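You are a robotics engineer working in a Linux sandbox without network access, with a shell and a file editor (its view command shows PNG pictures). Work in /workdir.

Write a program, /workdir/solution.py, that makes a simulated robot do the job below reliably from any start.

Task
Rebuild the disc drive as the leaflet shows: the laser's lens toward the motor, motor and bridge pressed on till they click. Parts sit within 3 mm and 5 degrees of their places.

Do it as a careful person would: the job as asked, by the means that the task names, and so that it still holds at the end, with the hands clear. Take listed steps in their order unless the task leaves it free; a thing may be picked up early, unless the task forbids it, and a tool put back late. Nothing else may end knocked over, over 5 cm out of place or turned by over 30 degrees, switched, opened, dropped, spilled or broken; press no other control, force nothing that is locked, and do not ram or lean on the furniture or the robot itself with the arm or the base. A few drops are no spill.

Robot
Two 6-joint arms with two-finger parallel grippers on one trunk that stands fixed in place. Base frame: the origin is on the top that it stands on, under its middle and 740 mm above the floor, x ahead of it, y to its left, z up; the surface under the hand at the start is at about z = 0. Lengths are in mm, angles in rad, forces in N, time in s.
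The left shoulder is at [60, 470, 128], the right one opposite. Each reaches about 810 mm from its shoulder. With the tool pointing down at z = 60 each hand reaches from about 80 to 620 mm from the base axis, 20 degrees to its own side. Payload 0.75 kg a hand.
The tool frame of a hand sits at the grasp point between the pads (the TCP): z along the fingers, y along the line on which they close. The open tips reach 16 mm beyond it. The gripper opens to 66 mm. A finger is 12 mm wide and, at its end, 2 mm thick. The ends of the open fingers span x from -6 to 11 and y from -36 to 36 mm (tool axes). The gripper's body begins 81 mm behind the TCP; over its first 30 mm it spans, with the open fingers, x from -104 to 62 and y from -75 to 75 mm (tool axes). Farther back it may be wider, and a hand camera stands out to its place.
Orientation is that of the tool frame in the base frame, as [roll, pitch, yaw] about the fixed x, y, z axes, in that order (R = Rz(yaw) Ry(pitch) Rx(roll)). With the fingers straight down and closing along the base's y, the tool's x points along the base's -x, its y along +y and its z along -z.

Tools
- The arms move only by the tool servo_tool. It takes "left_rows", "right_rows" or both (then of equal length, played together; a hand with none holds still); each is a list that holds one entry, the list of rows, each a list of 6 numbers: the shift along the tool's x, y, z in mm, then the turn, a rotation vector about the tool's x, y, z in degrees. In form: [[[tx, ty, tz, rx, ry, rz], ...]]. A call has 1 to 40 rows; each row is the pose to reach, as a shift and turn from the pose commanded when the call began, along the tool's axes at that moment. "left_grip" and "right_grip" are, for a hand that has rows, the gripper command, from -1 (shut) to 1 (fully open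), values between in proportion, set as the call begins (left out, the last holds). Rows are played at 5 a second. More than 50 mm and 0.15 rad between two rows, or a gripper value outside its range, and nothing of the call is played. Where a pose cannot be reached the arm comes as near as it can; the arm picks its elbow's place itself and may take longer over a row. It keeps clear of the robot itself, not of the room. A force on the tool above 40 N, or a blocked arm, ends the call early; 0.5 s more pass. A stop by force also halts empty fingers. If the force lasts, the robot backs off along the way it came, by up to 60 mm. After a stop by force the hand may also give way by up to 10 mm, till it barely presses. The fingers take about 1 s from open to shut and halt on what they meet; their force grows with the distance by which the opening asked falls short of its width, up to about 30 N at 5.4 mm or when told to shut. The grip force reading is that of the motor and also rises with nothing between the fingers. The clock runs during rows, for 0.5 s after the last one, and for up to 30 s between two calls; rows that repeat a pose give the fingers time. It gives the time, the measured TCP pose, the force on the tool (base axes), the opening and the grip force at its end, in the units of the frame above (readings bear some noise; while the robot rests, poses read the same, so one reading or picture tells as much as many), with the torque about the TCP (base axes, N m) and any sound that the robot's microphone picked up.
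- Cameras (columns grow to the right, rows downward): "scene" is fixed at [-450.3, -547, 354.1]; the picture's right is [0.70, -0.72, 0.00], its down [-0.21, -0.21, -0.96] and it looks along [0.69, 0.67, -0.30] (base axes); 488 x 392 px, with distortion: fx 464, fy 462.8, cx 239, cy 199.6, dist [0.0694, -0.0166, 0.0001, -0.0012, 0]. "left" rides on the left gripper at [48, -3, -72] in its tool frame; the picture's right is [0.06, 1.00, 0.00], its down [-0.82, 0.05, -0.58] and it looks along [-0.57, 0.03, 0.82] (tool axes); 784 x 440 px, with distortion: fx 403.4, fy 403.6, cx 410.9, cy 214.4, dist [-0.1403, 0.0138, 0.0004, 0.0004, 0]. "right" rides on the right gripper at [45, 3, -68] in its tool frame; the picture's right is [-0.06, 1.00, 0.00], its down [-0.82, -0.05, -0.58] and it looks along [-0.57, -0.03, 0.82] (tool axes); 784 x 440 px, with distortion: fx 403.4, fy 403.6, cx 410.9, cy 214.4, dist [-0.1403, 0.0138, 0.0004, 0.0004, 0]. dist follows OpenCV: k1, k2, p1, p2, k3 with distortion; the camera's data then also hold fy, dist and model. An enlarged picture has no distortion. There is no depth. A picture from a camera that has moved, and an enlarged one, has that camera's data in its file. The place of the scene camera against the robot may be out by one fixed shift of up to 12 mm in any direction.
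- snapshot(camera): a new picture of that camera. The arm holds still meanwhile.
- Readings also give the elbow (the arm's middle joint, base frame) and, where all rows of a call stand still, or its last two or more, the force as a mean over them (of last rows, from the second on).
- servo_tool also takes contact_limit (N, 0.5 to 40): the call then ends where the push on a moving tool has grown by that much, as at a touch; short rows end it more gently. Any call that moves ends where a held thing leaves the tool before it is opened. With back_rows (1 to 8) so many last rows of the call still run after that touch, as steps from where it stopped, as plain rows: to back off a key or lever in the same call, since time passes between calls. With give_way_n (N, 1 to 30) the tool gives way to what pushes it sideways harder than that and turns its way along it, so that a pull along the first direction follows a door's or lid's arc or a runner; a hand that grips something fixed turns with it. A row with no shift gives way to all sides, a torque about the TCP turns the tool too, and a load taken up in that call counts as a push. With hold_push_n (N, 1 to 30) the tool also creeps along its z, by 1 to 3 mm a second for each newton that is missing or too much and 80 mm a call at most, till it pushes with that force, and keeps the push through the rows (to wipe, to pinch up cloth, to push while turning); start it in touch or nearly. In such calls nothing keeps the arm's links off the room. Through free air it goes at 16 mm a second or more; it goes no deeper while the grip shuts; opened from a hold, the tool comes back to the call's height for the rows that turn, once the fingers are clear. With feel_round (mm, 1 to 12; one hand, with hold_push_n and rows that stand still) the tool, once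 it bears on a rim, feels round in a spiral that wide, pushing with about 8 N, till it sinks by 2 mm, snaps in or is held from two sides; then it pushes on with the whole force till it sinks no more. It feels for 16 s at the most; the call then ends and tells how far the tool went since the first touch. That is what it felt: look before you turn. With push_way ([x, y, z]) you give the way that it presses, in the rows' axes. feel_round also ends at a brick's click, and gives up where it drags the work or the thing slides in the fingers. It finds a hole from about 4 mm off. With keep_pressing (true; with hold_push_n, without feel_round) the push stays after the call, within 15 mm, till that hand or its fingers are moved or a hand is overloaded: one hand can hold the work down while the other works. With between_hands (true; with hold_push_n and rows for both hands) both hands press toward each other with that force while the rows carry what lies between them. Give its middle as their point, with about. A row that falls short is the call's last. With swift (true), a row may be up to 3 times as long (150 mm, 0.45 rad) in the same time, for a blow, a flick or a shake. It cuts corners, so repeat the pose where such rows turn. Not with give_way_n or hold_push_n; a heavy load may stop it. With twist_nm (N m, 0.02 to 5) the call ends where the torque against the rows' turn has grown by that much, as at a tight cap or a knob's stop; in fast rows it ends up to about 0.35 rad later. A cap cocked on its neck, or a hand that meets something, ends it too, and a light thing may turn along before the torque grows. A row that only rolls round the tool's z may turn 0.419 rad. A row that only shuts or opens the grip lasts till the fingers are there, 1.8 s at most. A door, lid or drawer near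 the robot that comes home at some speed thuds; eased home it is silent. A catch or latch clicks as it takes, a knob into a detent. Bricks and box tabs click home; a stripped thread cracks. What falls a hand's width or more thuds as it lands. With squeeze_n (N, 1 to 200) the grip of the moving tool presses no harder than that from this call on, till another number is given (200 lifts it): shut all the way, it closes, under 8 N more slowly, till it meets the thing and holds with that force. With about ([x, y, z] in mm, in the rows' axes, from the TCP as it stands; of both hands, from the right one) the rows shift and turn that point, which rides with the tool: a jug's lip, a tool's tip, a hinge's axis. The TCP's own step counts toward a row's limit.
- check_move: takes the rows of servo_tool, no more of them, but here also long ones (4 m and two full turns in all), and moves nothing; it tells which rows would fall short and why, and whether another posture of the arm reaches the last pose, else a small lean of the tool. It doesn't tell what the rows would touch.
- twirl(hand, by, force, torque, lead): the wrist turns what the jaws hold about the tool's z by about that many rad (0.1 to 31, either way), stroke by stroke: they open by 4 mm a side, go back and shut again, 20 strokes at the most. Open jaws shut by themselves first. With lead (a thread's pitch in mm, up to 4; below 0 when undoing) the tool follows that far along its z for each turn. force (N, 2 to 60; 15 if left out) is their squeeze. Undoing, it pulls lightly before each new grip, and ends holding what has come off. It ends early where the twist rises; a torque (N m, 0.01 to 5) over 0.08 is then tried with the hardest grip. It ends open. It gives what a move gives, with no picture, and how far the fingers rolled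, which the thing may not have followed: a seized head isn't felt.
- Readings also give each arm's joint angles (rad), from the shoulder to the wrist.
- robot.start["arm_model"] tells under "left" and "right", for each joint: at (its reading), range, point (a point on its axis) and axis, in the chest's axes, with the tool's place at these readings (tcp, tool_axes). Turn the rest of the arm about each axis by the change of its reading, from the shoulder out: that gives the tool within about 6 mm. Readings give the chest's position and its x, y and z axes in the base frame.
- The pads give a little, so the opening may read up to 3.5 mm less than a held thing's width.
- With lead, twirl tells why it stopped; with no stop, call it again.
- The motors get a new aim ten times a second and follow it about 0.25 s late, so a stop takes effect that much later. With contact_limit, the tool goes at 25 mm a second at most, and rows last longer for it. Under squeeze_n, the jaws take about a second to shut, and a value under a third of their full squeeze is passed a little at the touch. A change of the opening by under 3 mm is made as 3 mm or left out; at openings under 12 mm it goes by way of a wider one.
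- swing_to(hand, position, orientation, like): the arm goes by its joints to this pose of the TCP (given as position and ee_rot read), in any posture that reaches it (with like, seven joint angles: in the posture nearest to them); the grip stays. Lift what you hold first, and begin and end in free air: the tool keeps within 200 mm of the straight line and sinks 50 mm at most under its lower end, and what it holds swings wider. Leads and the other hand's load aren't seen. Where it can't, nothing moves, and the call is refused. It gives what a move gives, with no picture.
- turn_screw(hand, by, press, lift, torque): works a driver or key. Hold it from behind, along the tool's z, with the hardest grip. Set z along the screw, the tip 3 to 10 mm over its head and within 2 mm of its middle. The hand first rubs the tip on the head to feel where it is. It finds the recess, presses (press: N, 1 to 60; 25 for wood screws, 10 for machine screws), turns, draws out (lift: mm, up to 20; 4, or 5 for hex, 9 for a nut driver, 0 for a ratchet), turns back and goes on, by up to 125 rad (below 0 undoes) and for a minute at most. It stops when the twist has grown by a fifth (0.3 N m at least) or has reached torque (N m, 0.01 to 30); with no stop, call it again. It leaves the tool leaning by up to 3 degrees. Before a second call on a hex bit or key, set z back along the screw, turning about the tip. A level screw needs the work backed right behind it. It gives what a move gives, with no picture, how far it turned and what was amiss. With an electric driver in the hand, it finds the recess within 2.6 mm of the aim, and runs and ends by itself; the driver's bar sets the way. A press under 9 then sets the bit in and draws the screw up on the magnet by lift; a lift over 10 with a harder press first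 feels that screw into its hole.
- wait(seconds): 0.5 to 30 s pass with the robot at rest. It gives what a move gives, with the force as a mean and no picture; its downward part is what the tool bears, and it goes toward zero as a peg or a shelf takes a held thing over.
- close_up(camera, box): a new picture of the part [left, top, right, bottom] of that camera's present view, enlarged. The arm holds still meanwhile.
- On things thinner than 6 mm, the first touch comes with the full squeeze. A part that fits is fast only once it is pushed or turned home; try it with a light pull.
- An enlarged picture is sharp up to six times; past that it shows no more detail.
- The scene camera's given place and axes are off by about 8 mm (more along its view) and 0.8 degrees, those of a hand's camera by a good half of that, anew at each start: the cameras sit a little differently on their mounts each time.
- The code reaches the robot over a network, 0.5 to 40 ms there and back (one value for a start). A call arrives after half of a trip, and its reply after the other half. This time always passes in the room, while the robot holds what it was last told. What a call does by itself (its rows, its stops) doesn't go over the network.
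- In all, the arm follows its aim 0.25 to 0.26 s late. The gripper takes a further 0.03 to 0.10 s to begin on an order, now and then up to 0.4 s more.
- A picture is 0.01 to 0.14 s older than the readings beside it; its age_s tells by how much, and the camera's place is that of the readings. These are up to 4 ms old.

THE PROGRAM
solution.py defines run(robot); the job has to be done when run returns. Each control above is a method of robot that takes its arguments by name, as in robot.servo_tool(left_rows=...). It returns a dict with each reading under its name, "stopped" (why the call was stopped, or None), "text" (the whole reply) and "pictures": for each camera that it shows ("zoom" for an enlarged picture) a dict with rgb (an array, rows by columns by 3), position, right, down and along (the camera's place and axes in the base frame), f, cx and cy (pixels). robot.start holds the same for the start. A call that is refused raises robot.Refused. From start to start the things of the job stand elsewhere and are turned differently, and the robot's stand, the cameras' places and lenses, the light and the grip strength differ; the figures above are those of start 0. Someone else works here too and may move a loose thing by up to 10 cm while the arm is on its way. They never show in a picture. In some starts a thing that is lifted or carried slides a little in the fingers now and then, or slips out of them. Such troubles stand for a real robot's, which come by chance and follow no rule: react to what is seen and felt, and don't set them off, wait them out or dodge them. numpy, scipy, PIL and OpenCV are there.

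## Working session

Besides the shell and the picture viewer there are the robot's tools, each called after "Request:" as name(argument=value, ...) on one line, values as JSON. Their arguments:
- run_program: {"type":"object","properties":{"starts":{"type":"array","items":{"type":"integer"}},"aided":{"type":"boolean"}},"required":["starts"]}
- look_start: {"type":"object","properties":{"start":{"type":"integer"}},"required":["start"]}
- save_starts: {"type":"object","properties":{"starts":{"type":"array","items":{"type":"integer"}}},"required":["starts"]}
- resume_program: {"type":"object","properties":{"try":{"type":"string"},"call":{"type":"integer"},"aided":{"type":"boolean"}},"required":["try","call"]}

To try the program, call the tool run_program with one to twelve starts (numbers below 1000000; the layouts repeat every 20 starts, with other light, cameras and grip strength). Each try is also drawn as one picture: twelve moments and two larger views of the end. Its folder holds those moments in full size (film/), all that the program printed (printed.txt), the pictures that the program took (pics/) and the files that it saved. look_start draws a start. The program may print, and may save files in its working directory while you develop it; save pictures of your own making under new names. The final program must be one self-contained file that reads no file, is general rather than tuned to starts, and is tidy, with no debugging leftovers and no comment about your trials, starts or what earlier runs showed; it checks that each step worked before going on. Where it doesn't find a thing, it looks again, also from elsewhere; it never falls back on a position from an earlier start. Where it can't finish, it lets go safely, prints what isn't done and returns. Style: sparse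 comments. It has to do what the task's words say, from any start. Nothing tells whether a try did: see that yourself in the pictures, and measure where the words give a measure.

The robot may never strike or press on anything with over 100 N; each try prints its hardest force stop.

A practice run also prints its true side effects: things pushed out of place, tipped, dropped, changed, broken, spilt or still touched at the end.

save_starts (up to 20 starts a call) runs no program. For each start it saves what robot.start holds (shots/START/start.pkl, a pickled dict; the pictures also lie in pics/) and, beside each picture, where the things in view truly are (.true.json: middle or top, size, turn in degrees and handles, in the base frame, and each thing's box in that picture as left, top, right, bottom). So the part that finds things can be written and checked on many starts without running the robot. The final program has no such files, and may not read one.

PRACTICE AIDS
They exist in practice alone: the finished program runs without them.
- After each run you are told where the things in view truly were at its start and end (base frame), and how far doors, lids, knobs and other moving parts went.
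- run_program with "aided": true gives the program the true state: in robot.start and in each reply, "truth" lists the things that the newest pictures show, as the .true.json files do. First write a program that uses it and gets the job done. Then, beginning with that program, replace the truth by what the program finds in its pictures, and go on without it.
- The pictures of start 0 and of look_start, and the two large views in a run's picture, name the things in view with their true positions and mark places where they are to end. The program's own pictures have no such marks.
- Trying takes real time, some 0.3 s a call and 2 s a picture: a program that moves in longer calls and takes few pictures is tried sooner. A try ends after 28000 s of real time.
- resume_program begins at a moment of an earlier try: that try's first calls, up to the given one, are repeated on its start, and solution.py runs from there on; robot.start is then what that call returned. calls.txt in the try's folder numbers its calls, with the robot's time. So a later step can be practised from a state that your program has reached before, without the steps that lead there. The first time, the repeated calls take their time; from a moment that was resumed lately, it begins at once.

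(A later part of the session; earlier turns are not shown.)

```bash
cd /workdir && cat src/b_parts.py
```

```text
from a_vision import *

# ---------------------------------------------------------------- the drive
# The bench frame lies on the table under the middle of the chassis, x toward the leaflet.
# A part's own frame lies in the middle of its underside, with the bench's axes once it is fitted.

FLOOR, STANDS, DECK_LEVEL, TOWER_TOP = 11.3, 16.0, 23.2, 50.0
POSTS = [(48, 42), (-48, 42), (48, 2), (-48, 2)]
PINS = {"small gear": (-15.5, -46), "large gear": (-46, -46)}
SIDES = (-1, 1)


def span(side, a, b):
    return sorted((side * a, side * b))


def loop(corners):
    return list(zip(corners, corners[1:] + corners[:1]))


def oblong(x0, x1, y0, y1, z):
    return loop([(x0, y0, z), (x1, y0, z), (x1, y1, z), (x0, y1, z)])


def chassis_shape(with_board):
    solids = [(-75, 75, -85, 85, 8, FLOOR, GREY), (73, 75, -85, 85, FLOOR, 20, DARK), (-75, -72, -85, 85, 8, 24, DARK),
              (24, 68, -78, -24, FLOOR, 12.8, GREEN), (48, -58, 9.9, 12.8, 25.5, GREY)]
    rings = []
    for s in SIDES:
        solids += [(-72, 75, *span(s, 83, 85), FLOOR, 20, DARK), (-31.8, -8.2, *span(s, 72.5, 82.9), FLOOR, TOWER_TOP, DARK),
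                   (-20, s * 77.6, 2.4, TOWER_TOP, 57.4, DARK)]
        rings += [(-20, s * 77.6, 1, 59)]
        for t in SIDES:
            solids += [(*span(t, 75.6, 83.7), *span(s, 50, 93.7), 8, 14, DARK), (*span(t, 45, 75.6), *span(s, 85.6, 93.7), 8, 14, DARK)]
    solids += [(x, y, 2.45, FLOOR, 30, GREY) for x, y in POSTS] + [(x, y, 1.9, FLOOR, 23.3, GREY) for x, y in PINS.values()]
    rings += [(x, y, 1, 32) for x, y in POSTS] + [(x, y, 0.8, 25.3) for x, y in PINS.values()]
    if with_board:
        solids += [(-150, 150, -340, 340, 0, 8, BOARD), (-50, 139, 14.5, 8, 15.5, DARK)]
        solids += [(x - 4, x + 4, 195, 265, 8, STANDS, DARK) for x in (-84, -16)] + [(56, 114, y - 4, y + 4, 8, STANDS, DARK) for y in (168, 272)]
    return Shape(solids, rings=rings)


def gear_shape(teeth, root, tip, paint):
    corners = [(spin(360 * k / teeth) @ [r, y, 5]).tolist() for k in range(teeth)
               for r, y in ((root, -1.15), (tip, -0.55), (tip, 0.55), (root, 1.15))]
    return Shape([(0, 0, 7, 5, 17, paint)], [(0, 0, root + 0.5, 0, 4.9, paint)], [(0, 0, 2.45, 16.3)], loop(corners), 0.8)


CHASSIS, BENCH = chassis_shape(False), chassis_shape(True)


class Kind:
    """A sort of part. grips: (direction of closing in degrees, width); tips: fingertip heights to try;
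    period: the turn after which it looks the same (0 if it is round); size: its radius seen from above."""

    def __init__(self, name, shape, size, grips, tips, period=0, count=1, squeeze=200):
        self.name, self.shape, self.size = name, shape, size
        self.grips, self.tips, self.period, self.count, self.squeeze = grips, tips, period, count, squeeze
        self.round = period < 90
        self.large = size > 25
        self.depths = (0, -2, 2, -4, 4, -6, 6) if self.large else (0, -2, 2)

    def phases(self, T):
        """A gear's pose for each way that its teeth may stand."""
        return [T @ pose(spin(a)) for a in (range(0, self.period, 4) if 0 < self.period < 90 else [0])]


DAMPER = Kind("damper", Shape([(0, 0, 7, 0, 12, YELLOW)], rings=[(0, 0, 3.75, 12), (0, 0, 3.75, 0)], step=0.8),
              8, [(0, 14)], (3.5, 5.5), count=4, squeeze=5)
SMALL_GEAR = Kind("small gear", gear_shape(18, 10.5, 12.5, RED), 12, [(0, 14)], (8.5, 10.5), period=20)
LARGE_GEAR = Kind("large gear", gear_shape(30, 17, 19, WHITE), 18, [(0, 14)], (8.5, 10.5), period=12)
DECK = Kind("deck", Shape(
    [(-56, 56, -28, 28, 0, 3.75, DARK), (-20, 0, 16.6, 3.75, 8.75, WHITE)] + [(-37.8, 40.1, *span(s, 25.6, 28), 3.75, 10.55, DARK) for s in SIDES],
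    [(0, 44, *span(s, 20.3, 23.8), 5, 8, DARK) for s in SIDES] + [(10.45, 39.9, *span(s, 16.35, 19.6), 3.75, 7.26, WHITE) for s in SIDES]
    + [(-20, 0, 14.75, 3.75, 8.77, DARK), (10.45, 13.7, -19.6, 19.6, 3.75, 7.26, WHITE), (36.5, 39.9, -19.6, 19.6, 3.75, 7.26, WHITE)],
    [(s * 48, t * 20, 3.1, 3.75) for s in SIDES for t in SIDES] + [(-20, 0, 14.75, 8.76)],
    oblong(13.7, 36.5, -16.35, 16.35, 7.3) + [((x, -18, 8.8), (x, 18, 8.8)) for x in (10.45, 39.9)], 1.5),
    28, [(90, 56)], (1.0, 3.5), period=360)
MOTOR = Kind("motor", Shape([(0, 0, 12.7, 0, 13.9, BRASS), (0, 0, 13.5, 13.9, 16.9, DARK), (0, 0, 7.25, 16.9, 18.9, DARK)], step=1),
             14, [(0, 27)], (8.0, 10.0))
LASER = Kind("laser block", Shape(
    [(-11, 11, -16, 16, 0, 14.3, GREY)], [(2.9, 10.6, -13.35, 13.35, 14.3, 14.6, ORANGE), (-5.1, 0, 4.5, 14.3, 15.2, BLUE)],
    [(-5.1, 0, 4.6, 15.3)], oblong(2.9, 10.6, -13.35, 13.35, 14.7), 1), 15, [(0, 22), (90, 32)], (7.5, 9.0), period=360)
BRIDGE = Kind("bridge", Shape(
    [(-20, 20, -85, 85, 0, 6.1, BLUE)] + [(*span(s, 17.8, 20), -68, 68, 6.1, 10.6, BLUE) for s in SIDES],
    rings=[(0, 22, 11.75, 6.1), (0, 77.5, 2.9, 6.1), (0, -77.5, 2.9, 6.1)], step=1.5), 26, [(0, 40)], (1.0, 3.5), period=360)
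CLAMP = Kind("disc clamp", Shape(
    [(0, 0, 11, 0, 5.9, WHITE), (0, 0, 15, 5.9, 8.3, WHITE), (0, 0, 8.8, 8.3, 19.7, WHITE)], [(0, 0, 6, 19.7, 20.5, DARK)],
    [(0, 0, 6, 20.6)], step=1), 15, [(0, 17.6)], (11.5, 13.5))
KINDS = [DAMPER, SMALL_GEAR, LARGE_GEAR, DECK, MOTOR, LASER, BRIDGE, CLAMP]


class Seat:
    """Where a part goes. depth: how far it sinks from first touch; clicks: it has to be pressed home."""

    def __init__(self, kind, place, depth, clicks=False):
        self.kind, self.T, self.depth, self.clicks = kind, pose(p=place), depth, clicks
        self.part = None


def leaflet_steps():
    return [Seat(DAMPER, (x, y, FLOOR), 20.7) for x, y in POSTS] + [
        Seat(SMALL_GEAR, (*PINS["small gear"], FLOOR), 14), Seat(LARGE_GEAR, (*PINS["large gear"], FLOOR), 14),
        Seat(DECK, (0, 22, DECK_LEVEL), 9), Seat(MOTOR, (-20, 22, DECK_LEVEL + 3.75), 5, clicks=True),
        Seat(LASER, (25, 22, DECK_LEVEL + 3.75), 5), Seat(BRIDGE, (-20, 0, TOWER_TOP), 9, clicks=True),
        Seat(CLAMP, (-20, 22, TOWER_TOP + 0.2), 6)]
```

```bash
cd /workdir && cat src/e_world.py src/f_plan.py
```

```text
from d_hand import *

# ---------------------------------------------------------------- finding things

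AREA = (-320, 230, -490, 430)
LEAFLET_FOOT, LEAFLET_SLOPE, LEAFLET_HEIGHT = 170.0, 193 / 265, 265.0


class Thing:
    def __init__(self, kind, T, quality=0.0):
        self.kind, self.T, self.quality = kind, T, quality
        self.edges = self.colours = 0.0
        self.seat, self.failures = None, 0

    def middle(self):
        return apply(self.T, self.kind.shape.centre)

    def cloud(self):
        return apply(self.T, self.kind.shape.cloud)


def better(*things):
    return max(things, key=lambda t: t.quality)


def levelled(kind, T):
    """For a round part, the same pose with its y axis level; the right way up if both ends are alike."""
    if kind is DAMPER and T[2, 2] < 0:
        T = T @ pose(rot([np.pi, 0, 0]), 2 * kind.shape.centre)
    if kind.period == 0 and tilt(T) > 3:
        T = T @ pose(about_z(np.arctan2(T[2, 1], T[2, 0])))
    return T


def rests(kind, upright):
    """Orientations in which a part may be found."""
    if upright:
        return [spin(a) for a in ([0] if kind.round else range(0, 360, 10 if kind.large else 15))]
    if kind.large:
        return [spin(a) @ rot(np.radians(v)) for a in range(0, 360, 10) for v in ((12, 0, 0), (-12, 0, 0), (0, 8, 0), (0, -8, 0))]
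    tipped = lambda way, angle: spin(way) @ about_y(np.radians(angle))
    if kind.round:
        angles = (30, 90) if kind is DAMPER else (18, 36, 65, 90, 125)
        return [tipped(w, a) for a in angles for w in range(0, 360, 20)] + [tipped(0, 180)]
    return ([tipped(w, 24) @ spin(a) for w in range(0, 360, 60) for a in range(0, 360, 20)] + [tipped(w, 180) for w in range(0, 360, 20)]
            + [tipped(w, 90) @ spin(a) for w in range(0, 360, 20) for a in range(0, 360, 90)])


class World:
    """What is known of the things on the bench."""

    def __init__(self):
        self.things = []
        self.duds = []
        self.leaflet_ys = np.arange(-300.0, 301, 15)

    def others(self, thing):
        return [t for t in self.things if t is not thing]

    def ground(self, P, without=None):
        """The height of the table, the fixture or a fitted part under each point."""
        above = np.c_[np.reshape(P, (-1, 3))[:, :2], np.full(np.size(P) // 3, 200.0)]
        drop = np.minimum(BENCH.cast(above, -UP)[1], 200)
        for thing in self.others(without):
            if thing.seat:
                drop = np.minimum(drop, thing.kind.shape.cast(apply(inv(thing.T), above), -thing.T[2, :3])[1])
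        return 200 - drop

    def leaflet(self):
        z, y = np.meshgrid(np.arange(0, LEAFLET_HEIGHT + 1, 15), self.leaflet_ys)
        return np.c_[LEAFLET_FOOT + LEAFLET_SLOPE * z.ravel(), y.ravel(), z.ravel()]

    def trim_leaflet(self, view):
        """The leaflet does not stand where the table shows behind its foot."""
        y, z = np.meshgrid(self.leaflet_ys, [15, 25, 35.0])
        green = view.picture.paints(apply(view.back, np.dstack([LEAFLET_FOOT + LEAFLET_SLOPE * z, y, z])))[..., TABLE]
        self.leaflet_ys = self.leaflet_ys[(green.min(0) < 0.7) | (np.abs(self.leaflet_ys) < 120)]

    def spots(self, view, kind, inside):
        """Places in the picture that have about a part's colours and size, the likeliest first."""
        cell, level = 2.5, 10 + kind.shape.centre[2]
        if not hasattr(view, "plan"):
            x, y = np.meshgrid(np.arange(*AREA[:2], cell), np.arange(*AREA[2:], cell), indexing="ij")
            view.floor = np.dstack([x, y, np.full_like(x, 15)])
            view.plan = view.picture.paints(apply(view.back, view.floor))
        paints = np.unique(kind.shape.paint)
        blob = np.zeros(view.plan.shape[:2], np.float32)
        for group, size in [(paints, kind.size)] + [([p], kind.size / 2) for p in paints if p == ORANGE]:
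            seen = np.minimum(view.plan[..., group].sum(-1), 1).astype(np.float32)
            inner, outer = (cv2.GaussianBlur(seen, (0, 0), k * size / cell) for k in (0.45, 1.5))
            blob = np.maximum(blob, inner - outer)
        peaks = (blob > 0.22) & (blob >= cv2.dilate(blob, np.ones((int(kind.size / cell) * 2 + 1,) * 2)))
        P = view.floor[peaks][np.argsort(-blob[peaks])]
        eye = view.camera[:3, 3]
        P = eye + (P - eye) * (level - eye[2]) / (15 - eye[2])
        on_leaflet = (P[:, 0] > LEAFLET_FOOT + 8) & (np.abs(P[:, 1:2] - self.leaflet_ys).min(1) < 10)
        in_chassis = (np.abs(P[:, :2]) < [88, 98]).all(1)
        return P[~on_leaflet & (inside | ~in_chassis) & (np.linalg.norm(P - eye, axis=1) < 520)]

    def rested(self, view, kind, T, level):
        """T moved along the line of sight until the part lies on that level."""
        ray = apply(T, kind.shape.centre) - view.camera[:3, 3]
        return pose(T[:3, :3], T[:3, 3] + ray * (level - apply(T, kind.shape.cloud)[:, 2].min()) / ray[2])

    def judge(self, view, kind, T, prior, others, thorough=False):
        """Fits a part from a guess (bench frame). Its quality counts both edges and colours."""
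        guess, prior = view.back @ T, turned(prior, view.back)
        fits = [refine(view.picture, kind.shape, G, G, prior, others, (9, 5, 3, 1.8)) for G in kind.phases(guess)]
        if thorough:
            guess = guess if kind.period == 360 else max(fits, key=lambda f: f.score).T
            fits.append(locate(view.picture, kind.shape, guess, prior, 14, others, 2, kind.depths))
        fit = max(fits, key=lambda f: f.score)
        if fit.count < 20:
            return Thing(kind, T)
        thing = Thing(kind, levelled(kind, view.camera @ fit.T))
        thing.edges, thing.colours = fit.score, max(match(view.picture, kind.shape, [fit.T], 0)[0][0], 0)
        thing.quality = thing.edges * np.sqrt(thing.colours) - np.interp(tilt(thing.T), [6, 12, 90, 180], [0, 0.04, 0.08, 0.2])
        return thing

    def hiders(self, view, without=None):
        return view.occluders(t for t in self.others(without) if t.seat) + [(CHASSIS, view.back, -1.0)]

    def recognise(self, view, kind, spot, reach, without=None, passes=(True, False)):
        """The part of that kind that best explains the picture within reach of the spot: upright, or else tipped."""
        others = self.hiders(view, without)
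        best = Thing(kind, pose(p=spot))
        for upright in passes:
            poses = [view.back @ pose(R, spot - R @ kind.shape.centre) for R in rests(kind, upright)]
            ranked = [(s, T) for s, T in match(view.picture, kind.shape, poses, reach) if s > 0.2]
            for k, (_, T) in enumerate(ranked[:(1 if kind.round else 3) if upright else 5]):
                if kind.large:
                    T = match(view.picture, kind.shape, [T @ pose(spin(a)) for a in range(-6, 7, 2)], 8)[0][1]
                T = view.camera @ T
                around = apply(T, kind.shape.centre) + kind.size * np.array([[0, 0, 0], [1, 0, 0], [-1, 0, 0], [0, 1, 0], [0, -1, 0]])
                levels = np.unique(self.ground(around, without).round())[:3]
                for level in np.unique(np.r_[levels, [STANDS] * kind.large]) if upright else levels[:1]:
                    prior = belief([6, 6, view.height_doubt + 0.7], [1, 1, 10]) if upright else belief([6, 6, 4], 15)
                    best = better(best, self.judge(view, kind, self.rested(view, kind, T, level), prior, others))
            if kind.period == 360 and best.quality > 0.15:
                best = better(best, self.judge(view, kind, best.T, belief(5, 4), others, thorough=True))
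            if best.quality > 0.7:
                break
        return best

    def review(self, view, without=None):
        """Forgets the loose parts that are plainly no longer where they were."""
        for thing in self.others(without):
            if thing.seat or not view.shows(thing.cloud()[::5], 10).all() or np.linalg.norm(thing.middle() - view.camera[:3, 3]) > 400:
                continue
            outline, bare = (Outline(view.picture, thing.kind.shape, view.back @ thing.T, hiders) for hiders in (
                view.occluders(self.others(thing)) + [(CHASSIS, view.back, 0.0)], ()))
            if len(outline.P) > 0.8 * len(bare.P) and match(view.picture, thing.kind.shape, [view.back @ thing.T], 10)[0][0] < 0.15:
                note("gone", thing.kind.name, describe(thing))  #dev
                self.things.remove(thing)

    def notice(self, view, inside=False):
        """Adds the missing parts that the picture shows."""
        self.trim_leaflet(view)
        for upright in (True, False):
            for kind in self.missing():
                for spot in self.spots(view, kind, inside)[:kind.count + (4 if upright else 2)]:
                    if any(t.quality > (0.55 if upright else 0.45) and self.covers(t, spot) for t in self.things):
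                        continue
                    if any(k is kind and np.linalg.norm(spot - p) < 15 for k, p in self.duds):
                        continue
                    thing = self.recognise(view, kind, spot, 45 if kind.large else 8, passes=[upright])
                    if thing.quality > 0.3: note("  spot", kind.name, spot.round(), describe(thing))  #dev
                    if thing.quality > 0.38:
                        self.add(thing)

    @staticmethod
    def covers(thing, point):
        local = np.abs(apply(inv(thing.T), point) - thing.kind.shape.centre)
        return (local < np.ptp(thing.kind.shape.cloud, axis=0) / 2 + 5).all()

    def add(self, thing):
        rivals = [t for t in self.things if self.covers(t, thing.middle()) or self.covers(thing, t.middle())]
        rivals = [t for t in rivals if not t.seat or t.kind is thing.kind]
        if any(t.seat or t.quality >= thing.quality for t in rivals):
            return
        self.things = [t for t in self.things if t not in rivals] + [thing]
        same = sorted((t for t in self.things if t.kind is thing.kind), key=lambda t: (not t.seat, -t.quality))
        self.things = [t for t in self.things if t not in same[thing.kind.count:]]

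    def missing(self, least=0.5):
        return [k for k in sorted(KINDS, key=lambda k: not k.large) if sum(t.kind is k and (t.quality > least or bool(t.seat)) for t in self.things) < k.count]


def describe(t):  #dev
    return "%s yaw %.1f tilt %.1f q %.2f (e %.2f c %.2f)" % (t.T[:3, 3].round(1), np.degrees(np.arctan2(t.T[1, 0], t.T[0, 0])), tilt(t.T), t.quality, getattr(t, "edges", 0), getattr(t, "colours", 0))  #dev
from e_world import *

# ---------------------------------------------------------------- planning

LEANS = (0, 10, -10, 17, -17, 24, -24, 31, -31, 38, -38)
ROOMY = 7.0
ELBOW_LIMIT = 520.0
CORNERS = np.array([(x, y, z) for x0, x1, y1, z in ((25, 80, 27, -56), (-104, 62, 75, -81)) for x in (x0, x1) for y in (-y1, y1)], float)


def column(middle, radius, bottom, top):
    a, z = np.meshgrid(np.arange(0, 2 * np.pi, 9 / radius), np.arange(top, bottom - 1, -16))
    return np.c_[middle[0] + radius * np.cos(a.ravel()), middle[1] + radius * np.sin(a.ravel()), z.ravel()]


def thinned(P, cell=2.5):
    return P[np.unique(np.floor(P / cell) @ [1e6, 1e3, 1], return_index=True)[1]]


def box_planes(kind, G):
    """The box round a part that lies at G, as half spaces."""
    normals = np.vstack([G[:3, :3].T, -G[:3, :3].T])
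    return np.c_[normals, (apply(G, kind.shape.cloud) @ normals.T).max(0)]


def depth_in(solids, P):
    """About how far the nearest point is outside the convex solids."""
    if not len(P):
        return 99.0
    return float((np.tensordot(P, solids[..., :3], (1, 2)) - solids[..., 3]).max(2).min())


def grip_pose(yaw, lean, tip):
    """The tool's pose in the frame of the part that it holds."""
    R = downward(yaw, lean)
    return pose(R, tip * UP - R @ TIP)


def backed(T, distance):
    return T @ pose(p=(0, 0, -distance))


class Plan:
    """A way to carry a part: the tool's pose at the pick, and the part's pose at the other end."""

    def __init__(self, cost, hand, width, pick, goal):
        self.cost, self.hand, self.width, self.pick, self.goal = cost, hand, width, pick, goal


class Space:
    """The room that a hand has, with one thing left out."""

    def __init__(self, world, hand, without=None):
        self.world, self.hand, self.without = world, hand, without
        base = hand.from_base()
        self.shoulder = apply(base, hand.shoulder)
        self.mast = apply(base, np.zeros(3))
        idle = apply(base, hand.other.read[:3, 3])
        clouds = [BENCH.cloud[BENCH.cloud[:, 2] > 9], world.leaflet(), column(self.mast, 60, 0, 420), column(self.shoulder, 50, 80, 220),
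                  column(self.shoulder, 110, 0, 80), column(idle, 90, idle[2] + 60, idle[2] + 250)]
        self.cloud = thinned(np.vstack(clouds + [t.cloud() for t in world.others(without)]))

    def clearance(self, T, opening, stroke=0.0, load=None, cloud=None):
        """Millimetres between the hand, with its load, and anything else."""
        cloud = self.cloud if cloud is None else cloud
        P = (cloud - T[:3, 3]) @ T[:3, :3]
        P = P[(np.abs(P - [-10, 0, -50]) < [130, 110, 130]).all(1)]
        solids = hand_solids(opening, stroke)
        folded = np.c_[P[:, 0], np.abs(P[:, 1]), P[:, 2]]
        near = (np.abs(P[:, :2]) < [60, 80]).all(1)
        room = min(depth_in(solids[:2], folded[near]), depth_in(solids[2:], folded[P[:, 2] < -30]) - 4, apply(T, CORNERS)[:, 2].min() - 12)
        return room if load is None else min(room, depth_in(load[None], P))

    def footing(self, T, opening, stroke):
        """The height of the fingertips over what is under them."""
        tips = apply(T, [(x, s * (opening / 2 + y), 16) for x in (-4.5, 10.2) for s in SIDES for y in (4.2, -stroke)])
        return (tips[:, 2] - self.world.ground(tips, self.without)).min()

    def cramped(self, q):
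        """Whether the forearm is at the mast, or the elbow at the wall on the left."""
        elbow, wrist, _ = self.hand.links(q + self.hand.offsets(q, self.hand.x))
        return np.hypot(*np.linspace(elbow, wrist, 5)[:, :2].T).min() < 115 or apply(self.hand.from_base(), elbow)[1] > ELBOW_LIMIT

    def strain(self, T):
        """How awkward a pose is for the arm; infinite if it is out of reach or the arm has no room."""
        q = self.hand.posture(T)
        if q is None or self.cramped(q) or any((np.abs(q - barred) < 0.15).all() for barred in self.hand.barred):
            return np.inf
        margin = np.minimum(q - LOWEST, HIGHEST - q)
        return 12 * np.maximum(0.2 - margin, 0).sum() + 3 * max(1.1 - q[2], 0) + 0.3 * abs(q[5])

    def cost(self, T, opening, stroke, headroom):
        """Grows as a pose gets tight or awkward."""
        strain = self.strain(T)
        if np.isfinite(strain):
            strain = max(strain, self.strain(raised(T, headroom)) - 1)
        if not np.isfinite(strain):
            return np.inf
        room = self.clearance(T, opening, stroke)
        footing = self.footing(T, opening, stroke)
        return strain + max(ROOMY - room, 0) + 6 * max(1 - room, 0) + 2 * max(2 - footing, 0) + 6 * max(-footing, 0)

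    def way(self, T, opening, load=None, pace=35.0):
        """Joint places that lead to T: straight up, across at the lowest safe height, and straight down."""
        hand, here = self.hand, self.hand.tool()
        far = np.linalg.norm((T - here)[:2, 3])
        hub = self.shoulder + 330 * unit(-self.shoulder * [1, 1, 0] + [100, 0, 0])
        best, most = None, -4.0
        for height, via in [(h, False) for h in (0, 50, 70, 90, 115, 150)] + [(h, True) for h in (110, 160, 210)]:
            if height == 0 and far > 25 and min(here[2, 3], T[2, 3]) < 62:
                continue
            ends = [raised(E, max(height + 16 - E[2, 3], 0)) for E in (here, T)]
            middle = [pose(downward(np.degrees(np.arctan2(*(hub - self.shoulder)[1::-1]))), [*hub[:2], height])] * via
            postures = [hand.posture(S) for S in [ends[0]] + middle + [ends[1], T]]
            if any(q is None for q in postures[1:]):
                continue
            stops = [hand.forward(q) for q in postures if q is not None]
            across = hand.route(stops[1:-1] or stops[:1], 20.0, start=stops[0])
            if any(((q < LOWEST - 0.04) | (q > HIGHEST + 0.04)).any() or self.cramped(q) for q in across[4:]):
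                continue
            room = min(self.clearance(hand.model(q, hand.x) @ inv(hand.mount), opening, 0, load) for q in across)
            if room > most:
                path = hand.route(stops, np.minimum(pace, [18.0] + [pace] * (len(stops) - 2) + [18.0][:len(stops) - 1]))
                if hand.allows(path):
                    best, most = path, room
            if most > (12 if far > 25 else 1):
                break
        if best is None:
            hand.bar(T)
            raise Trouble("there is no free way")
        return best


def grips(kind):
    """(yaw in the part's frame, width) of each way to close on a part."""
    if kind.round:
        return [(yaw, kind.grips[0][1]) for yaw in range(0, 360, 15)]
    return [(way + turn, width) for way, width in kind.grips for turn in (90, 270)]


def open_for(width):
    return min(width + 14, 66)


def loosened(width):
    return min(width + 7, 64)


def plan_carry(world, hands, thing, goals, active, leans=LEANS, keep=None):
    """The cheapest way to carry a thing to one of the goals. goals(grip in the part's frame) gives (extra cost, pose) pairs.
    keep is a tool pose that the hand in use is already near."""
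    kind, best = thing.kind, Plan(np.inf, None, 0, None, None)
    own = thinned(thing.cloud())
    for hand in sorted(hands, key=lambda h: h is not active):
        space = Space(world, hand, thing)
        for lean in leans:
            for k, tip in enumerate(kind.tips):
                base = 0.09 * abs(lean) + 0.7 * k + 1.0 * (hand is not active)
                if base >= best.cost:
                    continue
                picks = []
                for yaw, width in grips(kind):
                    grip = grip_pose(yaw, lean, tip + 5 * np.sin(np.radians(abs(lean))))
                    T, opening = thing.T @ grip, open_for(width)
                    if T[2, 2] > -0.7 or hand.posture(backed(T, 45)) is None:
                        continue
                    cost = base + space.cost(T, opening, (opening - width) / 2, 40) + 12 * abs(T[2, 1])
                    if keep is not None and hand is active:
                        cost += min(np.linalg.norm(gap(T, keep)[3:]) * 8, 2.0) - 2.0
                    if cost < best.cost and space.clearance(T, opening, cloud=own) > 0.5:
                        picks.append((cost, yaw, width, grip, T))
                for cost, yaw, width, grip, T in sorted(picks, key=lambda p: p[0])[:1 if kind.round and tilt(thing.T) < 10 else 6]:
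                    for extra, goal in goals(grip):
                        if cost + extra < best.cost:
                            place = goal @ grip
                            total = cost + extra + space.cost(place, loosened(width), 4, 45) + 0.25 * np.linalg.norm(gap(place, T)[3:])
                            if total < best.cost:
                                best = Plan(total, hand, width, T, goal)
    return best


def seat_goals(seat):
    turns = range(0, 360, 15) if seat.kind.round else [0]
    return lambda grip: [(0.0, seat.T @ pose(spin(a))) for a in turns]


def resting_goals(world, thing):
    """Free places on the board, with the part as near upright as the grip allows."""
    kind = thing.kind
    x, y = np.meshgrid(np.arange(-110.0, 111, 20), np.arange(-310.0, 311, 20))
    spots = np.c_[x.ravel(), y.ravel()]
    taken = np.vstack([BENCH.cloud[BENCH.cloud[:, 2] > 9]] + [t.cloud() for t in world.others(thing)])[::4, :2]
    room = np.linalg.norm(spots[:, None] - taken, axis=2).min(1) - kind.shape.radius
    room[(np.abs(spots) < [90, 100]).all(1)] = -99
    worth = np.minimum(room, 45) - 0.08 * np.linalg.norm(spots - [-20, np.copysign(200, thing.T[1, 3])], axis=1)
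    spots = spots[np.argsort(-worth)[:2]]

    def goals(grip):
        found = []
        for lean in (0, 20, -20, 34, -34):
            for yaw in range(0, 360, 30):
                R = downward(yaw, lean) @ grip[:3, :3].T
                slope = tilt(pose(R))
                rights = slope < 33 or slope < tilt(thing.T) - 45
                if rights or abs(slope - tilt(thing.T)) < 15:
                    cost, low = 0.06 * abs(lean) + (0.1 * slope if rights else 25), (kind.shape.cloud @ R[2]).min()
                    found += [(cost + 0.4 * k, pose(R, np.r_[spot - (R @ kind.shape.centre)[:2], 8 - low])) for k, spot in enumerate(spots)]
        return sorted(found, key=lambda pair: pair[0])[:48]
    return goals


class Survey:
    """Chooses views that show what has not been seen yet, nearest to a place first."""

    def __init__(self, world, focus, spread):
        x, y = np.meshgrid(np.arange(*AREA[:2], 25.0), np.arange(*AREA[2:], 25.0))
        self.world, self.P = world, np.c_[x.ravel(), y.ravel(), np.full(x.size, 12.0)]
        behind = (self.P[:, 0] > LEAFLET_FOOT) & (np.abs(self.P[:, 1]) < 130)
        self.worth = ~behind / (1 + (np.linalg.norm(self.P[:, :2] - focus[:2], axis=1) / spread) ** 4)

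    def shown(self, picture, camera):
        C = apply(inv(camera), self.P)
        ray = self.P - camera[:3, 3]
        far = np.linalg.norm(ray, axis=1)
        return picture.shows(C, 22) * np.clip((480 - far) / 100, 0, 1) * np.clip((-ray[:, 2] / far - 0.5) / 0.2, 0, 1)

    def saw(self, view):
        self.worth *= 1 - 0.9 * self.shown(view.picture, view.camera)

    def next_view(self, hands, active):
        best = (0.0, None, None)
        chosen = np.argsort(-self.worth)[:120]
        targets = thinned(self.P[chosen], 70)
        for hand in hands:
            space, views = Space(self.world, hand), []
            for target in targets:
                outward = np.degrees(np.arctan2(*(target - space.shoulder)[1::-1]))
                for turn in (0, 50, -50, 100, -100, 160):
                    for lean in (-14, 8):
                        T = hand.viewpoint(target, downward(outward + turn, lean), 270, 14)
                        gain = self.worth @ self.shown(hand.open_picture, T @ hand.mount)
                        views.append((gain * (1.0 if hand is active else 0.6) * (1 - abs(turn) / 900), T))
            for gain, T in sorted(views, key=lambda pair: -pair[0]):
                if gain <= best[0]:
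                    break
                if space.strain(T) < 4 and space.clearance(T, 66) > 25:
                    best = (gain, hand, T)
        return best
```

```bash
cd /workdir && cat src/g_job.py; cat dev/logged.py; cat dev/build.py; ls dev runs
```

```text
from f_plan import *

# ---------------------------------------------------------------- the job

PARKS = {"left": (330, 340, 230), "right": (230, -400, 250)}


class Dropped(Trouble):
    """The part has left the fingers."""


class Load:
    """A part in the fingers, at G in the tool frame."""

    def __init__(self, thing, G, width):
        self.thing, self.kind, self.G, self.width = thing, thing.kind, G, width


def misplacement(seat, T):
    """How far a part is from its seat: sideways, upward (mm), and its turn (degrees)."""
    x = gap(T, seat.T)
    return np.hypot(*x[:2]), x[2], tilt(T) if seat.kind.round else np.degrees(np.linalg.norm(x[3:]))


class Job:
    def __init__(self, robot):
        self.hands = [Hand(robot, side) for side in ("left", "right")]
        self.hands[0].other, self.hands[1].other = self.hands[::-1]
        self.world = World()
        self.seats = leaflet_steps()
        self.hand, self.load = None, None
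        self.survey = Survey(self.world, np.array([-40.0, -90.0]), 300)

    # ---- moving and looking

    def park(self, hand):
        x, y, z = PARKS[hand.side]
        T = pose(downward(np.degrees(np.arctan2(y - hand.shoulder[1], x - hand.shoulder[0]))), (x, y, z))
        if hand.sightings:
            hand.follow(Space(self.world, hand).way(hand.model(hand.joints(T), hand.x) @ inv(hand.mount), hand.opening))
        else:
            hand.glide([T])

    def use(self, hand):
        if self.hand not in (None, hand):
            self.park(self.hand)
        self.hand = hand

    def travel(self, T, opening=None):
        hand, load = self.hand, self.load
        if opening and opening < hand.opening - 3:
            hand.grip(opening, 2)
        space = Space(self.world, hand, load and load.thing)
        if not hand.follow(space.way(T, hand.opening, load and box_planes(load.kind, load.G), 28.0 if load else 38.0)):
            note("stopped", hand.stopped)  #dev
            self.check_load()
            hand.glide([raised(hand.read, 25)])
            raise Trouble("the arm was stopped on its way")
        self.check_load()
        if opening and opening > hand.opening + 3:
            hand.grip(opening, 2)

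    def check_load(self):
        if self.load and self.hand.opening < self.load.width - 6.5:
            raise Dropped("the %s left the fingers" % self.load.kind.name)

    def look(self):
        load = self.load
        return self.hand.look(self.world.others(load and load.thing), load and (load.kind, load.G))

    def scan(self, T, inside=False):
        self.travel(T, 66)
        view = self.look()
        self.world.review(view)
        self.world.notice(view, inside)
        self.survey.saw(view)

    def calibrate(self, hand):
        """Finds the chassis, then views it from other sides to learn how this arm's readings are off."""
        self.use(hand)
        inward = -60.0 if hand.side == "left" else 60.0
        for shift in ((0, 0), (60, 0), (-60, 0), (0, 60), (0, -60)):
            hand.glide([hand.reading(hand.viewpoint(np.array([*shift, 10.0]), downward(inward, 8), 330, 18))])
            view = self.look()
            if view.anchored:
                break
        else:
            raise Trouble("the chassis was not found")
        self.world.trim_leaflet(view)
        for turn, lean, distance in ((-55, 5, 260), (70, 8, 230)):
            target = np.array([0, -inward, 10])
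            views = [hand.viewpoint(target, downward(inward + np.sign(inward) * k * turn, lean), distance) for k in (1, 0.6, 0.3)]
            space = Space(self.world, hand)
            for T in views:
                if np.isfinite(space.strain(T)) and space.clearance(T, 66) > 30:
                    self.scan(T)
                    break

    def search(self, wanted, views, inside=False, hands=None):
        """Looks at what has not been seen yet until wanted() holds."""
        for _ in range(views):
            if wanted():
                break
            gain, hand, T = self.survey.next_view(hands or self.hands, self.hand)
            note("search", round(gain, 1), hand and hand.side, hand and T[:3, 3].round(), [k.name for k in self.world.missing()])  #dev
            if hand is None:
                break
            self.use(hand)
            self.scan(T, inside)

    def loose(self, kind):
        return [t for t in self.world.things if t.kind is kind and not t.seat]

    def lose(self, thing, spread):
        """The thing is somewhere round where it was."""
        if thing in self.world.things:
            self.world.things.remove(thing)
        self.survey = Survey(self.world, thing.middle(), spread)

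    def find(self, kind):
        self.search(lambda: any(t.quality > 0.45 for t in self.loose(kind)), 12, inside=True)
        if not self.loose(kind):
            self.survey, self.world.duds = Survey(self.world, np.zeros(3), 250), []
            raise Trouble("no %s was found" % kind.name)
        return min(self.loose(kind), key=lambda t: (t.quality < 0.5, t.failures, tilt(t.T) > 15, np.linalg.norm(t.middle())))

    # ---- taking

    def plan(self, thing, seat, keep=None):
        """A plan to the seat if there is a fair one, else to a free place on the board."""
        plan = plan_carry(self.world, self.hands, thing, seat_goals(seat), self.hand, keep=keep) if tilt(thing.T) < 55 else None
        if plan is None or plan.cost > 14:
            leans = (0, 20, -20, 35, -35, 50, -50, 58, -58) + ((80, -80, 110, -110, 145, -145, 180) if tilt(thing.T) > 60 else ())
            other = plan_carry(self.world, self.hands, thing, resting_goals(self.world, thing), self.hand, leans, keep)
            if plan is None or other.cost + 8 < plan.cost:
                plan, seat = other, None
        if plan.hand is None:
            raise Trouble("the %s can't be reached" % thing.kind.name)
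        plan.seat = seat
        note("plan", plan.hand.side, "cost %.1f" % plan.cost, "seat" if seat else "rest", "tool", plan.pick[:3, 3].round(), plan.pick[:3, 2].round(2), plan.pick[:3, 0].round(2))  #dev
        return plan

    def inspect(self, thing, reach):
        """A close look at a loose thing; False if it is not there."""
        view, world = self.look(), self.world
        seen = world.recognise(view, thing.kind, thing.middle(), reach, thing)
        if seen.quality < 0.6:
            seen = better(seen, world.judge(view, thing.kind, thing.T, belief(4, 5), world.hiders(view, thing), thorough=True))
        note("inspect", thing.kind.name, describe(seen), "moved", (seen.middle() - thing.middle()).round(1))  #dev
        if seen.quality > 0.36 or (seen.edges > 0.66 and seen.colours > 0.08):
            thing.T, thing.quality = seen.T, max(seen.quality, 0.51)
            world.review(view, thing)
            return True
        world.duds.append((thing.kind, thing.middle()))
        self.lose(thing, 110)
        world.notice(view)
        self.survey.saw(view)
        return False

    def approach(self, thing, seat):
        """Brings a hand over the thing, with a plan that rests on a close look."""
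        plan = self.plan(thing, seat)
        for _ in range(5):
            self.use(plan.hand)
            over = backed(plan.pick, 45)
            self.travel(over, open_for(plan.width))
            if not self.inspect(thing, 35 if thing.kind.large else 20):
                raise Trouble("the %s is not where it was seen" % thing.kind.name)
            width, plan = plan.width, self.plan(thing, seat, plan.pick)
            x = gap(backed(plan.pick, 45), over)
            if plan.hand is self.hand and plan.width == width and np.linalg.norm(x[:3]) < 14 and np.linalg.norm(x[3:]) < 0.15:
                if self.hand.allows([self.hand.posture(plan.pick)]):
                    return plan
                self.hand.bar(plan.pick)
                plan = self.plan(thing, seat)
        raise Trouble("the %s could not be approached" % thing.kind.name)

    def take(self, thing, plan):
        hand, kind = self.hand, thing.kind
        hand.glide([hand.reading(backed(plan.pick, d)) for d in (28, 16)], 10.0)
        hand.glide([hand.reading(plan.pick)], 4.0, learn=False, contact_limit=14)
        miss = gap(hand.tool(), plan.pick)[:3]
        note("take miss", miss.round(1), hand.stopped, hand.force)  #dev
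        if miss[2] > 1.5 and not hand.stopped:
            hand.carry_on(np.r_[0, 0, 0.5 - miss[2], 0, 0, 0], 4.0)
        if miss[2] < 4:
            G = inv(hand.tool()) @ thing.T
            hand.grip(0, 8, squeeze_n=kind.squeeze)
            note("gripped", hand.opening, hand.grip_force)  #dev
            if plan.width - 6 < hand.opening < plan.width + 3:
                G[1, 3] -= apply(G, kind.shape.centre)[1]
                self.load = Load(thing, G, plan.width)
                hand.glide([hand.reading(raised(hand.tool(), 14))], 6.0)
                return self.check_load()
            hand.grip(open_for(plan.width), squeeze_n=200)
        hand.glide([backed(hand.read, 30)], 10.0)
        raise Trouble("the fingers missed the %s" % kind.name)

    # ---- putting

    def sight_load(self):
        """Looks at the part in the fingers and gives its pose on the bench."""
        hand, load, kind = self.hand, self.load, self.load.kind
        view = self.look()
        shape, to_camera = kind.shape, inv(hand.mount)
        prior = turned(belief([2.5, 0.7, 2.5], [1.5, 4, 6 if kind.round else 1.5]), to_camera)
        depths = (0,) if kind.round else kind.depths
        fit = max((locate(view.picture, shape, G, prior, 16, (), 2, depths) for G in kind.phases(to_camera @ load.G)), key=lambda f: f.score)
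        if fit.score < 0.5:
            swung = [to_camera @ pose(about_y(np.radians(a)), TIP) @ pose(p=-TIP) @ load.G for a in range(-60, 61, 10)]
            for _, G in match(view.picture, shape, swung, 12)[:3]:
                fit = max(fit, refine(view.picture, shape, G, G, prior / 4, scales=(9, 5, 3, 1.8)), key=lambda f: f.score)
        note("in hand", load.kind.name, "score %.2f n %d" % (fit.score, fit.count), "change", (gap(hand.mount @ fit.T, load.G) * [1, 1, 1, 57, 57, 57]).round(1), "open", hand.opening, view.anchored)  #dev
        NOTES.append(("hand", len(LOG) - 1, load.kind.name, fit.T, view.camera, fit.score, hand.mount, hand.opening))  #dev
        if fit.score > 0.35:
            load.G = hand.mount @ fit.T
        return hand.tool() @ load.G

    def aim(self, goal, height):
        """The tool pose that holds the load so high over the goal; a round part keeps its turn and a slight tilt."""
        load = self.load
        if load.kind.round:
            M = self.hand.tool() @ load.G
            righting = unit(np.cross(M[:3, 2], UP)) * np.radians(max(tilt(M) - 1.5, 0))
            goal = pose(rot(righting) @ M[:3, :3], goal[:3, 3])
        return raised(goal, height) @ inv(load.G)

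    def line_up(self, seat, height, tightness):
        """Brings the load straight over its seat; tightness is what the plan took the pose at the seat to cost."""
        hand = self.hand
        space = Space(self.world, hand, self.load.thing)
        for k in range(6):
            M = self.sight_load()
            aside, up, turn = misplacement(seat, M)
            note("line up", (M[:3, 3] - seat.T[:3, 3]).round(1), "turn %.1f" % turn)  #dev
            if tilt(M) > 30 or space.cost(self.aim(seat.T, 0), loosened(self.load.width), 4, 45) > tightness + 15:
                raise Trouble("the %s has shifted in the fingers" % seat.kind.name)
            slack = 1 + 0.2 * k
            if k and aside < 0.7 * slack and abs(up - height) < 3 and turn < (0.6 if seat.kind.large else 3.0) * slack:
                break
            hand.land(hand.reading(self.aim(seat.T, height)))
            self.check_load()

    def lower(self, seat, height):
        """Goes straight down with the load; True if it has then sunk into its seat about so far."""
        hand = self.hand
        drop = (hand.tool() @ self.load.G)[2, 3] - seat.T[2, 3] - height
        hand.carry_on(gap(hand.reading(raised(hand.tool(), -drop)), hand.read), 2.5, contact_limit=18)
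        self.check_load()
        M = self.sight_load()
        aside, up, turn = misplacement(seat, M)
        note("lowered to", height, (M[:3, 3] - seat.T[:3, 3]).round(1), "turn %.1f" % turn, "force", hand.force, hand.stopped, hand.sounds)  #dev
        return aside < 2.5 and up < max(height + 4, 4.5 if seat.clicks else 0)

    def insert(self, seat, tightness):
        hand = self.hand
        for _ in range(4):
            self.line_up(seat, seat.depth + 3.5, tightness)
            if (seat.depth < 10 or self.lower(seat, seat.depth - 8)) and self.lower(seat, -1.5):
                return
            hand.glide([hand.reading(raised(hand.tool(), seat.T[2, 3] + seat.depth + 8 - (hand.tool() @ self.load.G)[2, 3]))], 5.0)
        raise Trouble("the %s would not go in" % seat.kind.name)

    def press(self, clicks=1):
        """Presses down harder and harder until it has clicked, and eases off again."""
        hand = self.hand
        down = gap(hand.reading(raised(hand.tool(), -1)), hand.read)
        light, before = hand.command, hand.read
        while hand.sounds.count("click") < clicks and hand.force[2] < 33 and np.linalg.norm(gap(hand.command, light)[:3]) < 24:
            free = hand.carry_on(down * np.clip((37 - hand.force[2]) / 5, 1, 3), 1.5)
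            note("press", gap(hand.read, before)[:3].round(1), hand.force, hand.stopped, hand.sounds)  #dev
            if not free:
                break
        if not hand.stopped:
            hand.carry_on(gap(light, hand.command) + 0.8 * gap(hand.read, before), 4.0)
        return hand.sounds.count("click") >= clicks

    def release(self):
        hand, load = self.hand, self.load
        load.thing.T = hand.tool() @ load.G
        hand.grip(loosened(load.width), 4, squeeze_n=200)
        self.load = None
        clear = raised(hand.tool(), 24)
        hand.glide([hand.reading(clear), hand.reading(backed(clear, 20))], np.array([8.0, 14.0]))

    def put_down(self, goal):
        """Sets the load down on a free place."""
        hand, load = self.hand, self.load
        self.travel(raised(goal, 14) @ inv(load.G))
        lowest = apply(self.sight_load(), load.kind.shape.cloud)[:, 2].min()
        hand.glide([hand.reading(raised(hand.tool(), 8.5 - lowest))], 4.0, learn=False, contact_limit=14)
        self.release()
        self.inspect(load.thing, 25)

    def verify(self, seat, thing):
        view = self.look()
        seen = self.world.judge(view, seat.kind, seat.T, belief([3, 3, 2], [3, 3, 6]), self.world.hiders(view, thing), thorough=True)
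        aside, up, turn = misplacement(seat, seen.T)
        note("verify", seat.kind.name, describe(seen), "off", (seen.T[:3, 3] - seat.T[:3, 3]).round(1))  #dev
        NOTES.append(("seat", len(LOG) - 1, seat.kind.name, view.back @ seen.T, view.camera, seen.quality, self.hand.mount, self.hand.opening))  #dev
        if seen.edges > 0.5 and seen.colours > 0.08 and aside < 2.5 and up < 2.5 and turn < 5:
            thing.T, thing.seat, seat.part = seat.T, seat, thing
        else:
            self.inspect(thing, 20)
            raise Trouble("the %s does not sit right" % seat.kind.name)

    def fit(self, seat):
        thing = self.find(seat.kind)
        thing.failures += 1
        plan = self.approach(thing, seat)
        self.take(thing, plan)
        if not plan.seat:
            thing.failures -= 1
            return self.put_down(plan.goal)
        place = plan.goal @ inv(self.load.G)
        self.travel(raised(place, seat.depth + 12))
        self.hand.sounds = ""
        self.insert(seat, min(Space(self.world, self.hand, thing).cost(place, loosened(plan.width), 4, 45), 30))
        if seat.clicks:
            self.press(2 if seat.kind is BRIDGE else 1)
        self.release()
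        self.verify(seat, thing)

    def recover(self, trouble):
        """Leaves the hand empty and in free air."""
        print("trouble:", trouble)
        hand, load = self.hand, self.load
        if load and not isinstance(trouble, Dropped):
            goals = resting_goals(self.world, load.thing)(inv(load.G))
            space = Space(self.world, hand, load.thing)
            costs = [extra + space.cost(goal @ inv(load.G), loosened(load.width), 4, 45) for extra, goal in goals]
            try:
                if costs and np.isfinite(min(costs)):
                    return self.put_down(goals[int(np.argmin(costs))][1])
            except Trouble as further:
                print("trouble:", further)
        if self.load:
            load.thing.T = hand.tool() @ load.G
            self.load = None
            self.lose(load.thing, 130)
            hand.grip(loosened(load.width), 3, squeeze_n=200)
            hand.glide([raised(hand.read, 30)], 10.0)

    def prepare(self):
        left, right = self.hands
        self.park(right)
        self.calibrate(left)
        self.search(lambda: not {DECK, BRIDGE, CLAMP} & set(self.world.missing(0.42)), 2, hands=[left])
        self.calibrate(right)
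        self.search(lambda: not self.world.missing(0.42), 7)
        for t in self.world.things: note("known", t.kind.name, describe(t))  #dev

    def assemble(self):
        for seat in self.seats:
            if seat.part: continue  #dev
            checkpoint(self, seat)  #dev
            for _ in range(7):
                try:
                    self.fit(seat)
                except Trouble as trouble:
                    self.recover(trouble)
                if seat.part:
                    break
            else:
                break
        self.park(self.hand)
        print("not fitted:", [s.kind.name for s in self.seats if not s.part])


def run(robot):
    if RESUME: return restored(robot).assemble()  #dev
    job = Job(robot)
    job.prepare()
    job.assemble()


import pickle as _pickle, time as _time, traceback as _tb
class _Logged:
    def __init__(s,robot):
        s._r=robot; s.start=robot.start; s.Refused=robot.Refused; s._log=[('start',{},s._slim(robot.start))]; s._n=0
    def _slim(s,r):
        d={k:v for k,v in r.items() if k!='pictures'}
        d['pictures']={c:{k:v for k,v in p.items() if k!='rgb'} for c,p in r.get('pictures',{}).items()}
        return d
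    def __getattr__(s,name):
        def f(**kw):
            r=getattr(s._r,name)(**kw); s._log.append((name,kw,s._slim(r))); return r
        return f
NOTES=[]
RESUME=None
import io as _io, zlib as _zlib, base64 as _b64
def _t():
    return [r['time_s'] for _,_,r in LOG if 'time_s' in r][-1]
def checkpoint(job,seat):
    print(len(LOG)-1,'=====',seat.kind.name,'t',_t())
    class P(_pickle.Pickler):
        def persistent_id(s,o):
            if isinstance(o,_Logged): return 'robot'
            if isinstance(o,Kind): return 'kind:'+o.name
            if isinstance(o,Picture): return 'picture:'+[h.side for h in job.hands if h.open_picture is o][0]
            if isinstance(o,type) and globals().get(o.__name__) is o: return 'class:'+o.__name__
    pics={h.side:{k:v for k,v in vars(h.open_picture).items() if k not in('rgb','tone','_slopes')} for h in job.hands}
    f=_io.BytesIO(); _pickle.dump((len(LOG)-1,pics),f); P(f,2).dump(job)
    open('state_%d.bin'%(len(LOG)-1),'wb').write(_zlib.compress(f.getvalue()))
def restored(robot):
    f=_io.BytesIO(_zlib.decompress(_b64.b85decode(RESUME))); n,pics=_pickle.load(f)
    class U(_pickle.Unpickler):
        def persistent_load(s,i):
            if i=='robot': return robot
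            a,b=i.split(':')
            if a=='kind': return [k for k in KINDS if k.name==b][0]
            if a=='class': return globals()[b]
            p=Picture.__new__(Picture); vars(p).update(pics[b]); return p
    job=U(f).load(); LOG[:0]=[('pad',{},{'time_s':0,'pictures':{}})]*n
    for old,new in zip(job.seats,leaflet_steps()):
        for k,v in vars(new).items():
            if k!='part': setattr(old,k,v)
    return job
_run=run
def run(robot):
    robot=_Logged(robot); t0=_time.time(); c0=_time.process_time()
    global LOG; LOG=robot._log
    try: _run(robot)
    except Exception: print(_tb.format_exc()[-1500:])
    finally:
        _pickle.dump(robot._log,open('log.pkl','wb')); _pickle.dump(NOTES,open('notes.pkl','wb'))
        print('calls',len(robot._log),'pics',sum(n in('snapshot','close_up') for n,_,_ in robot._log),'real',round(_time.time()-t0),'cpu',round(_time.process_time()-c0),'began',round(t0)%100000)
"""build.py [final] files... : joins the modules into solution.py"""
import sys,re
args=sys.argv[1:]; final=args[0]=='final'; args=args[final:]
state=args.pop(0) if args[0].endswith('.bin') else None
out=[]
for f in args:
    s=open(f).read()
    s=re.sub(r'^from [a-z]_\w+ import \*\n+','',s,flags=re.M)
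    if final: s=re.sub(r'^.*#dev$\n','',s,flags=re.M)
    out.append(s.strip('\n'))
s='\n\n\n'.join(out)+'\n'
if not final: s+=open('/workdir/dev/logged.py').read()
if state:
    import base64; s=s.replace('RESUME=None','RESUME=%r'%base64.b85encode(open(state,'rb').read()))
open('/workdir/solution.py','w').write(s); compile(s,'solution.py','exec'); print(len(s.splitlines()),'lines')
dev:
base.py
build.py
bundle.py
ch_fit.pkl
ch_init.pkl
cm.py
cmds.py
data.py
deckv.pkl
fing3.pkl
fit_deck.py
kin.py
lagfit.py
logged.py
mont.py
old
p.sh
parts.pkl
replay.py
rp.py
self.pkl
stiff.py
survey.py
t1.py
t2.py
t3.py
t4.py
t_arm.py
t_arm2.py
t_chk.py
t_deck.py
t_plan.py
t_see.py
t_see2.py
t_self.py
t_self2.py
t_self3.py
t_self4.py
trace.py
v1.pkl

runs:
002_start1
003_start3
004_start3
005_start3
006_start3
006_start8
007_start21
008_start1
008_start4
009_start1
009_start4
010_start1
010_start4
010_start8
011_start4
012_start4
013_start1
013_start6
```

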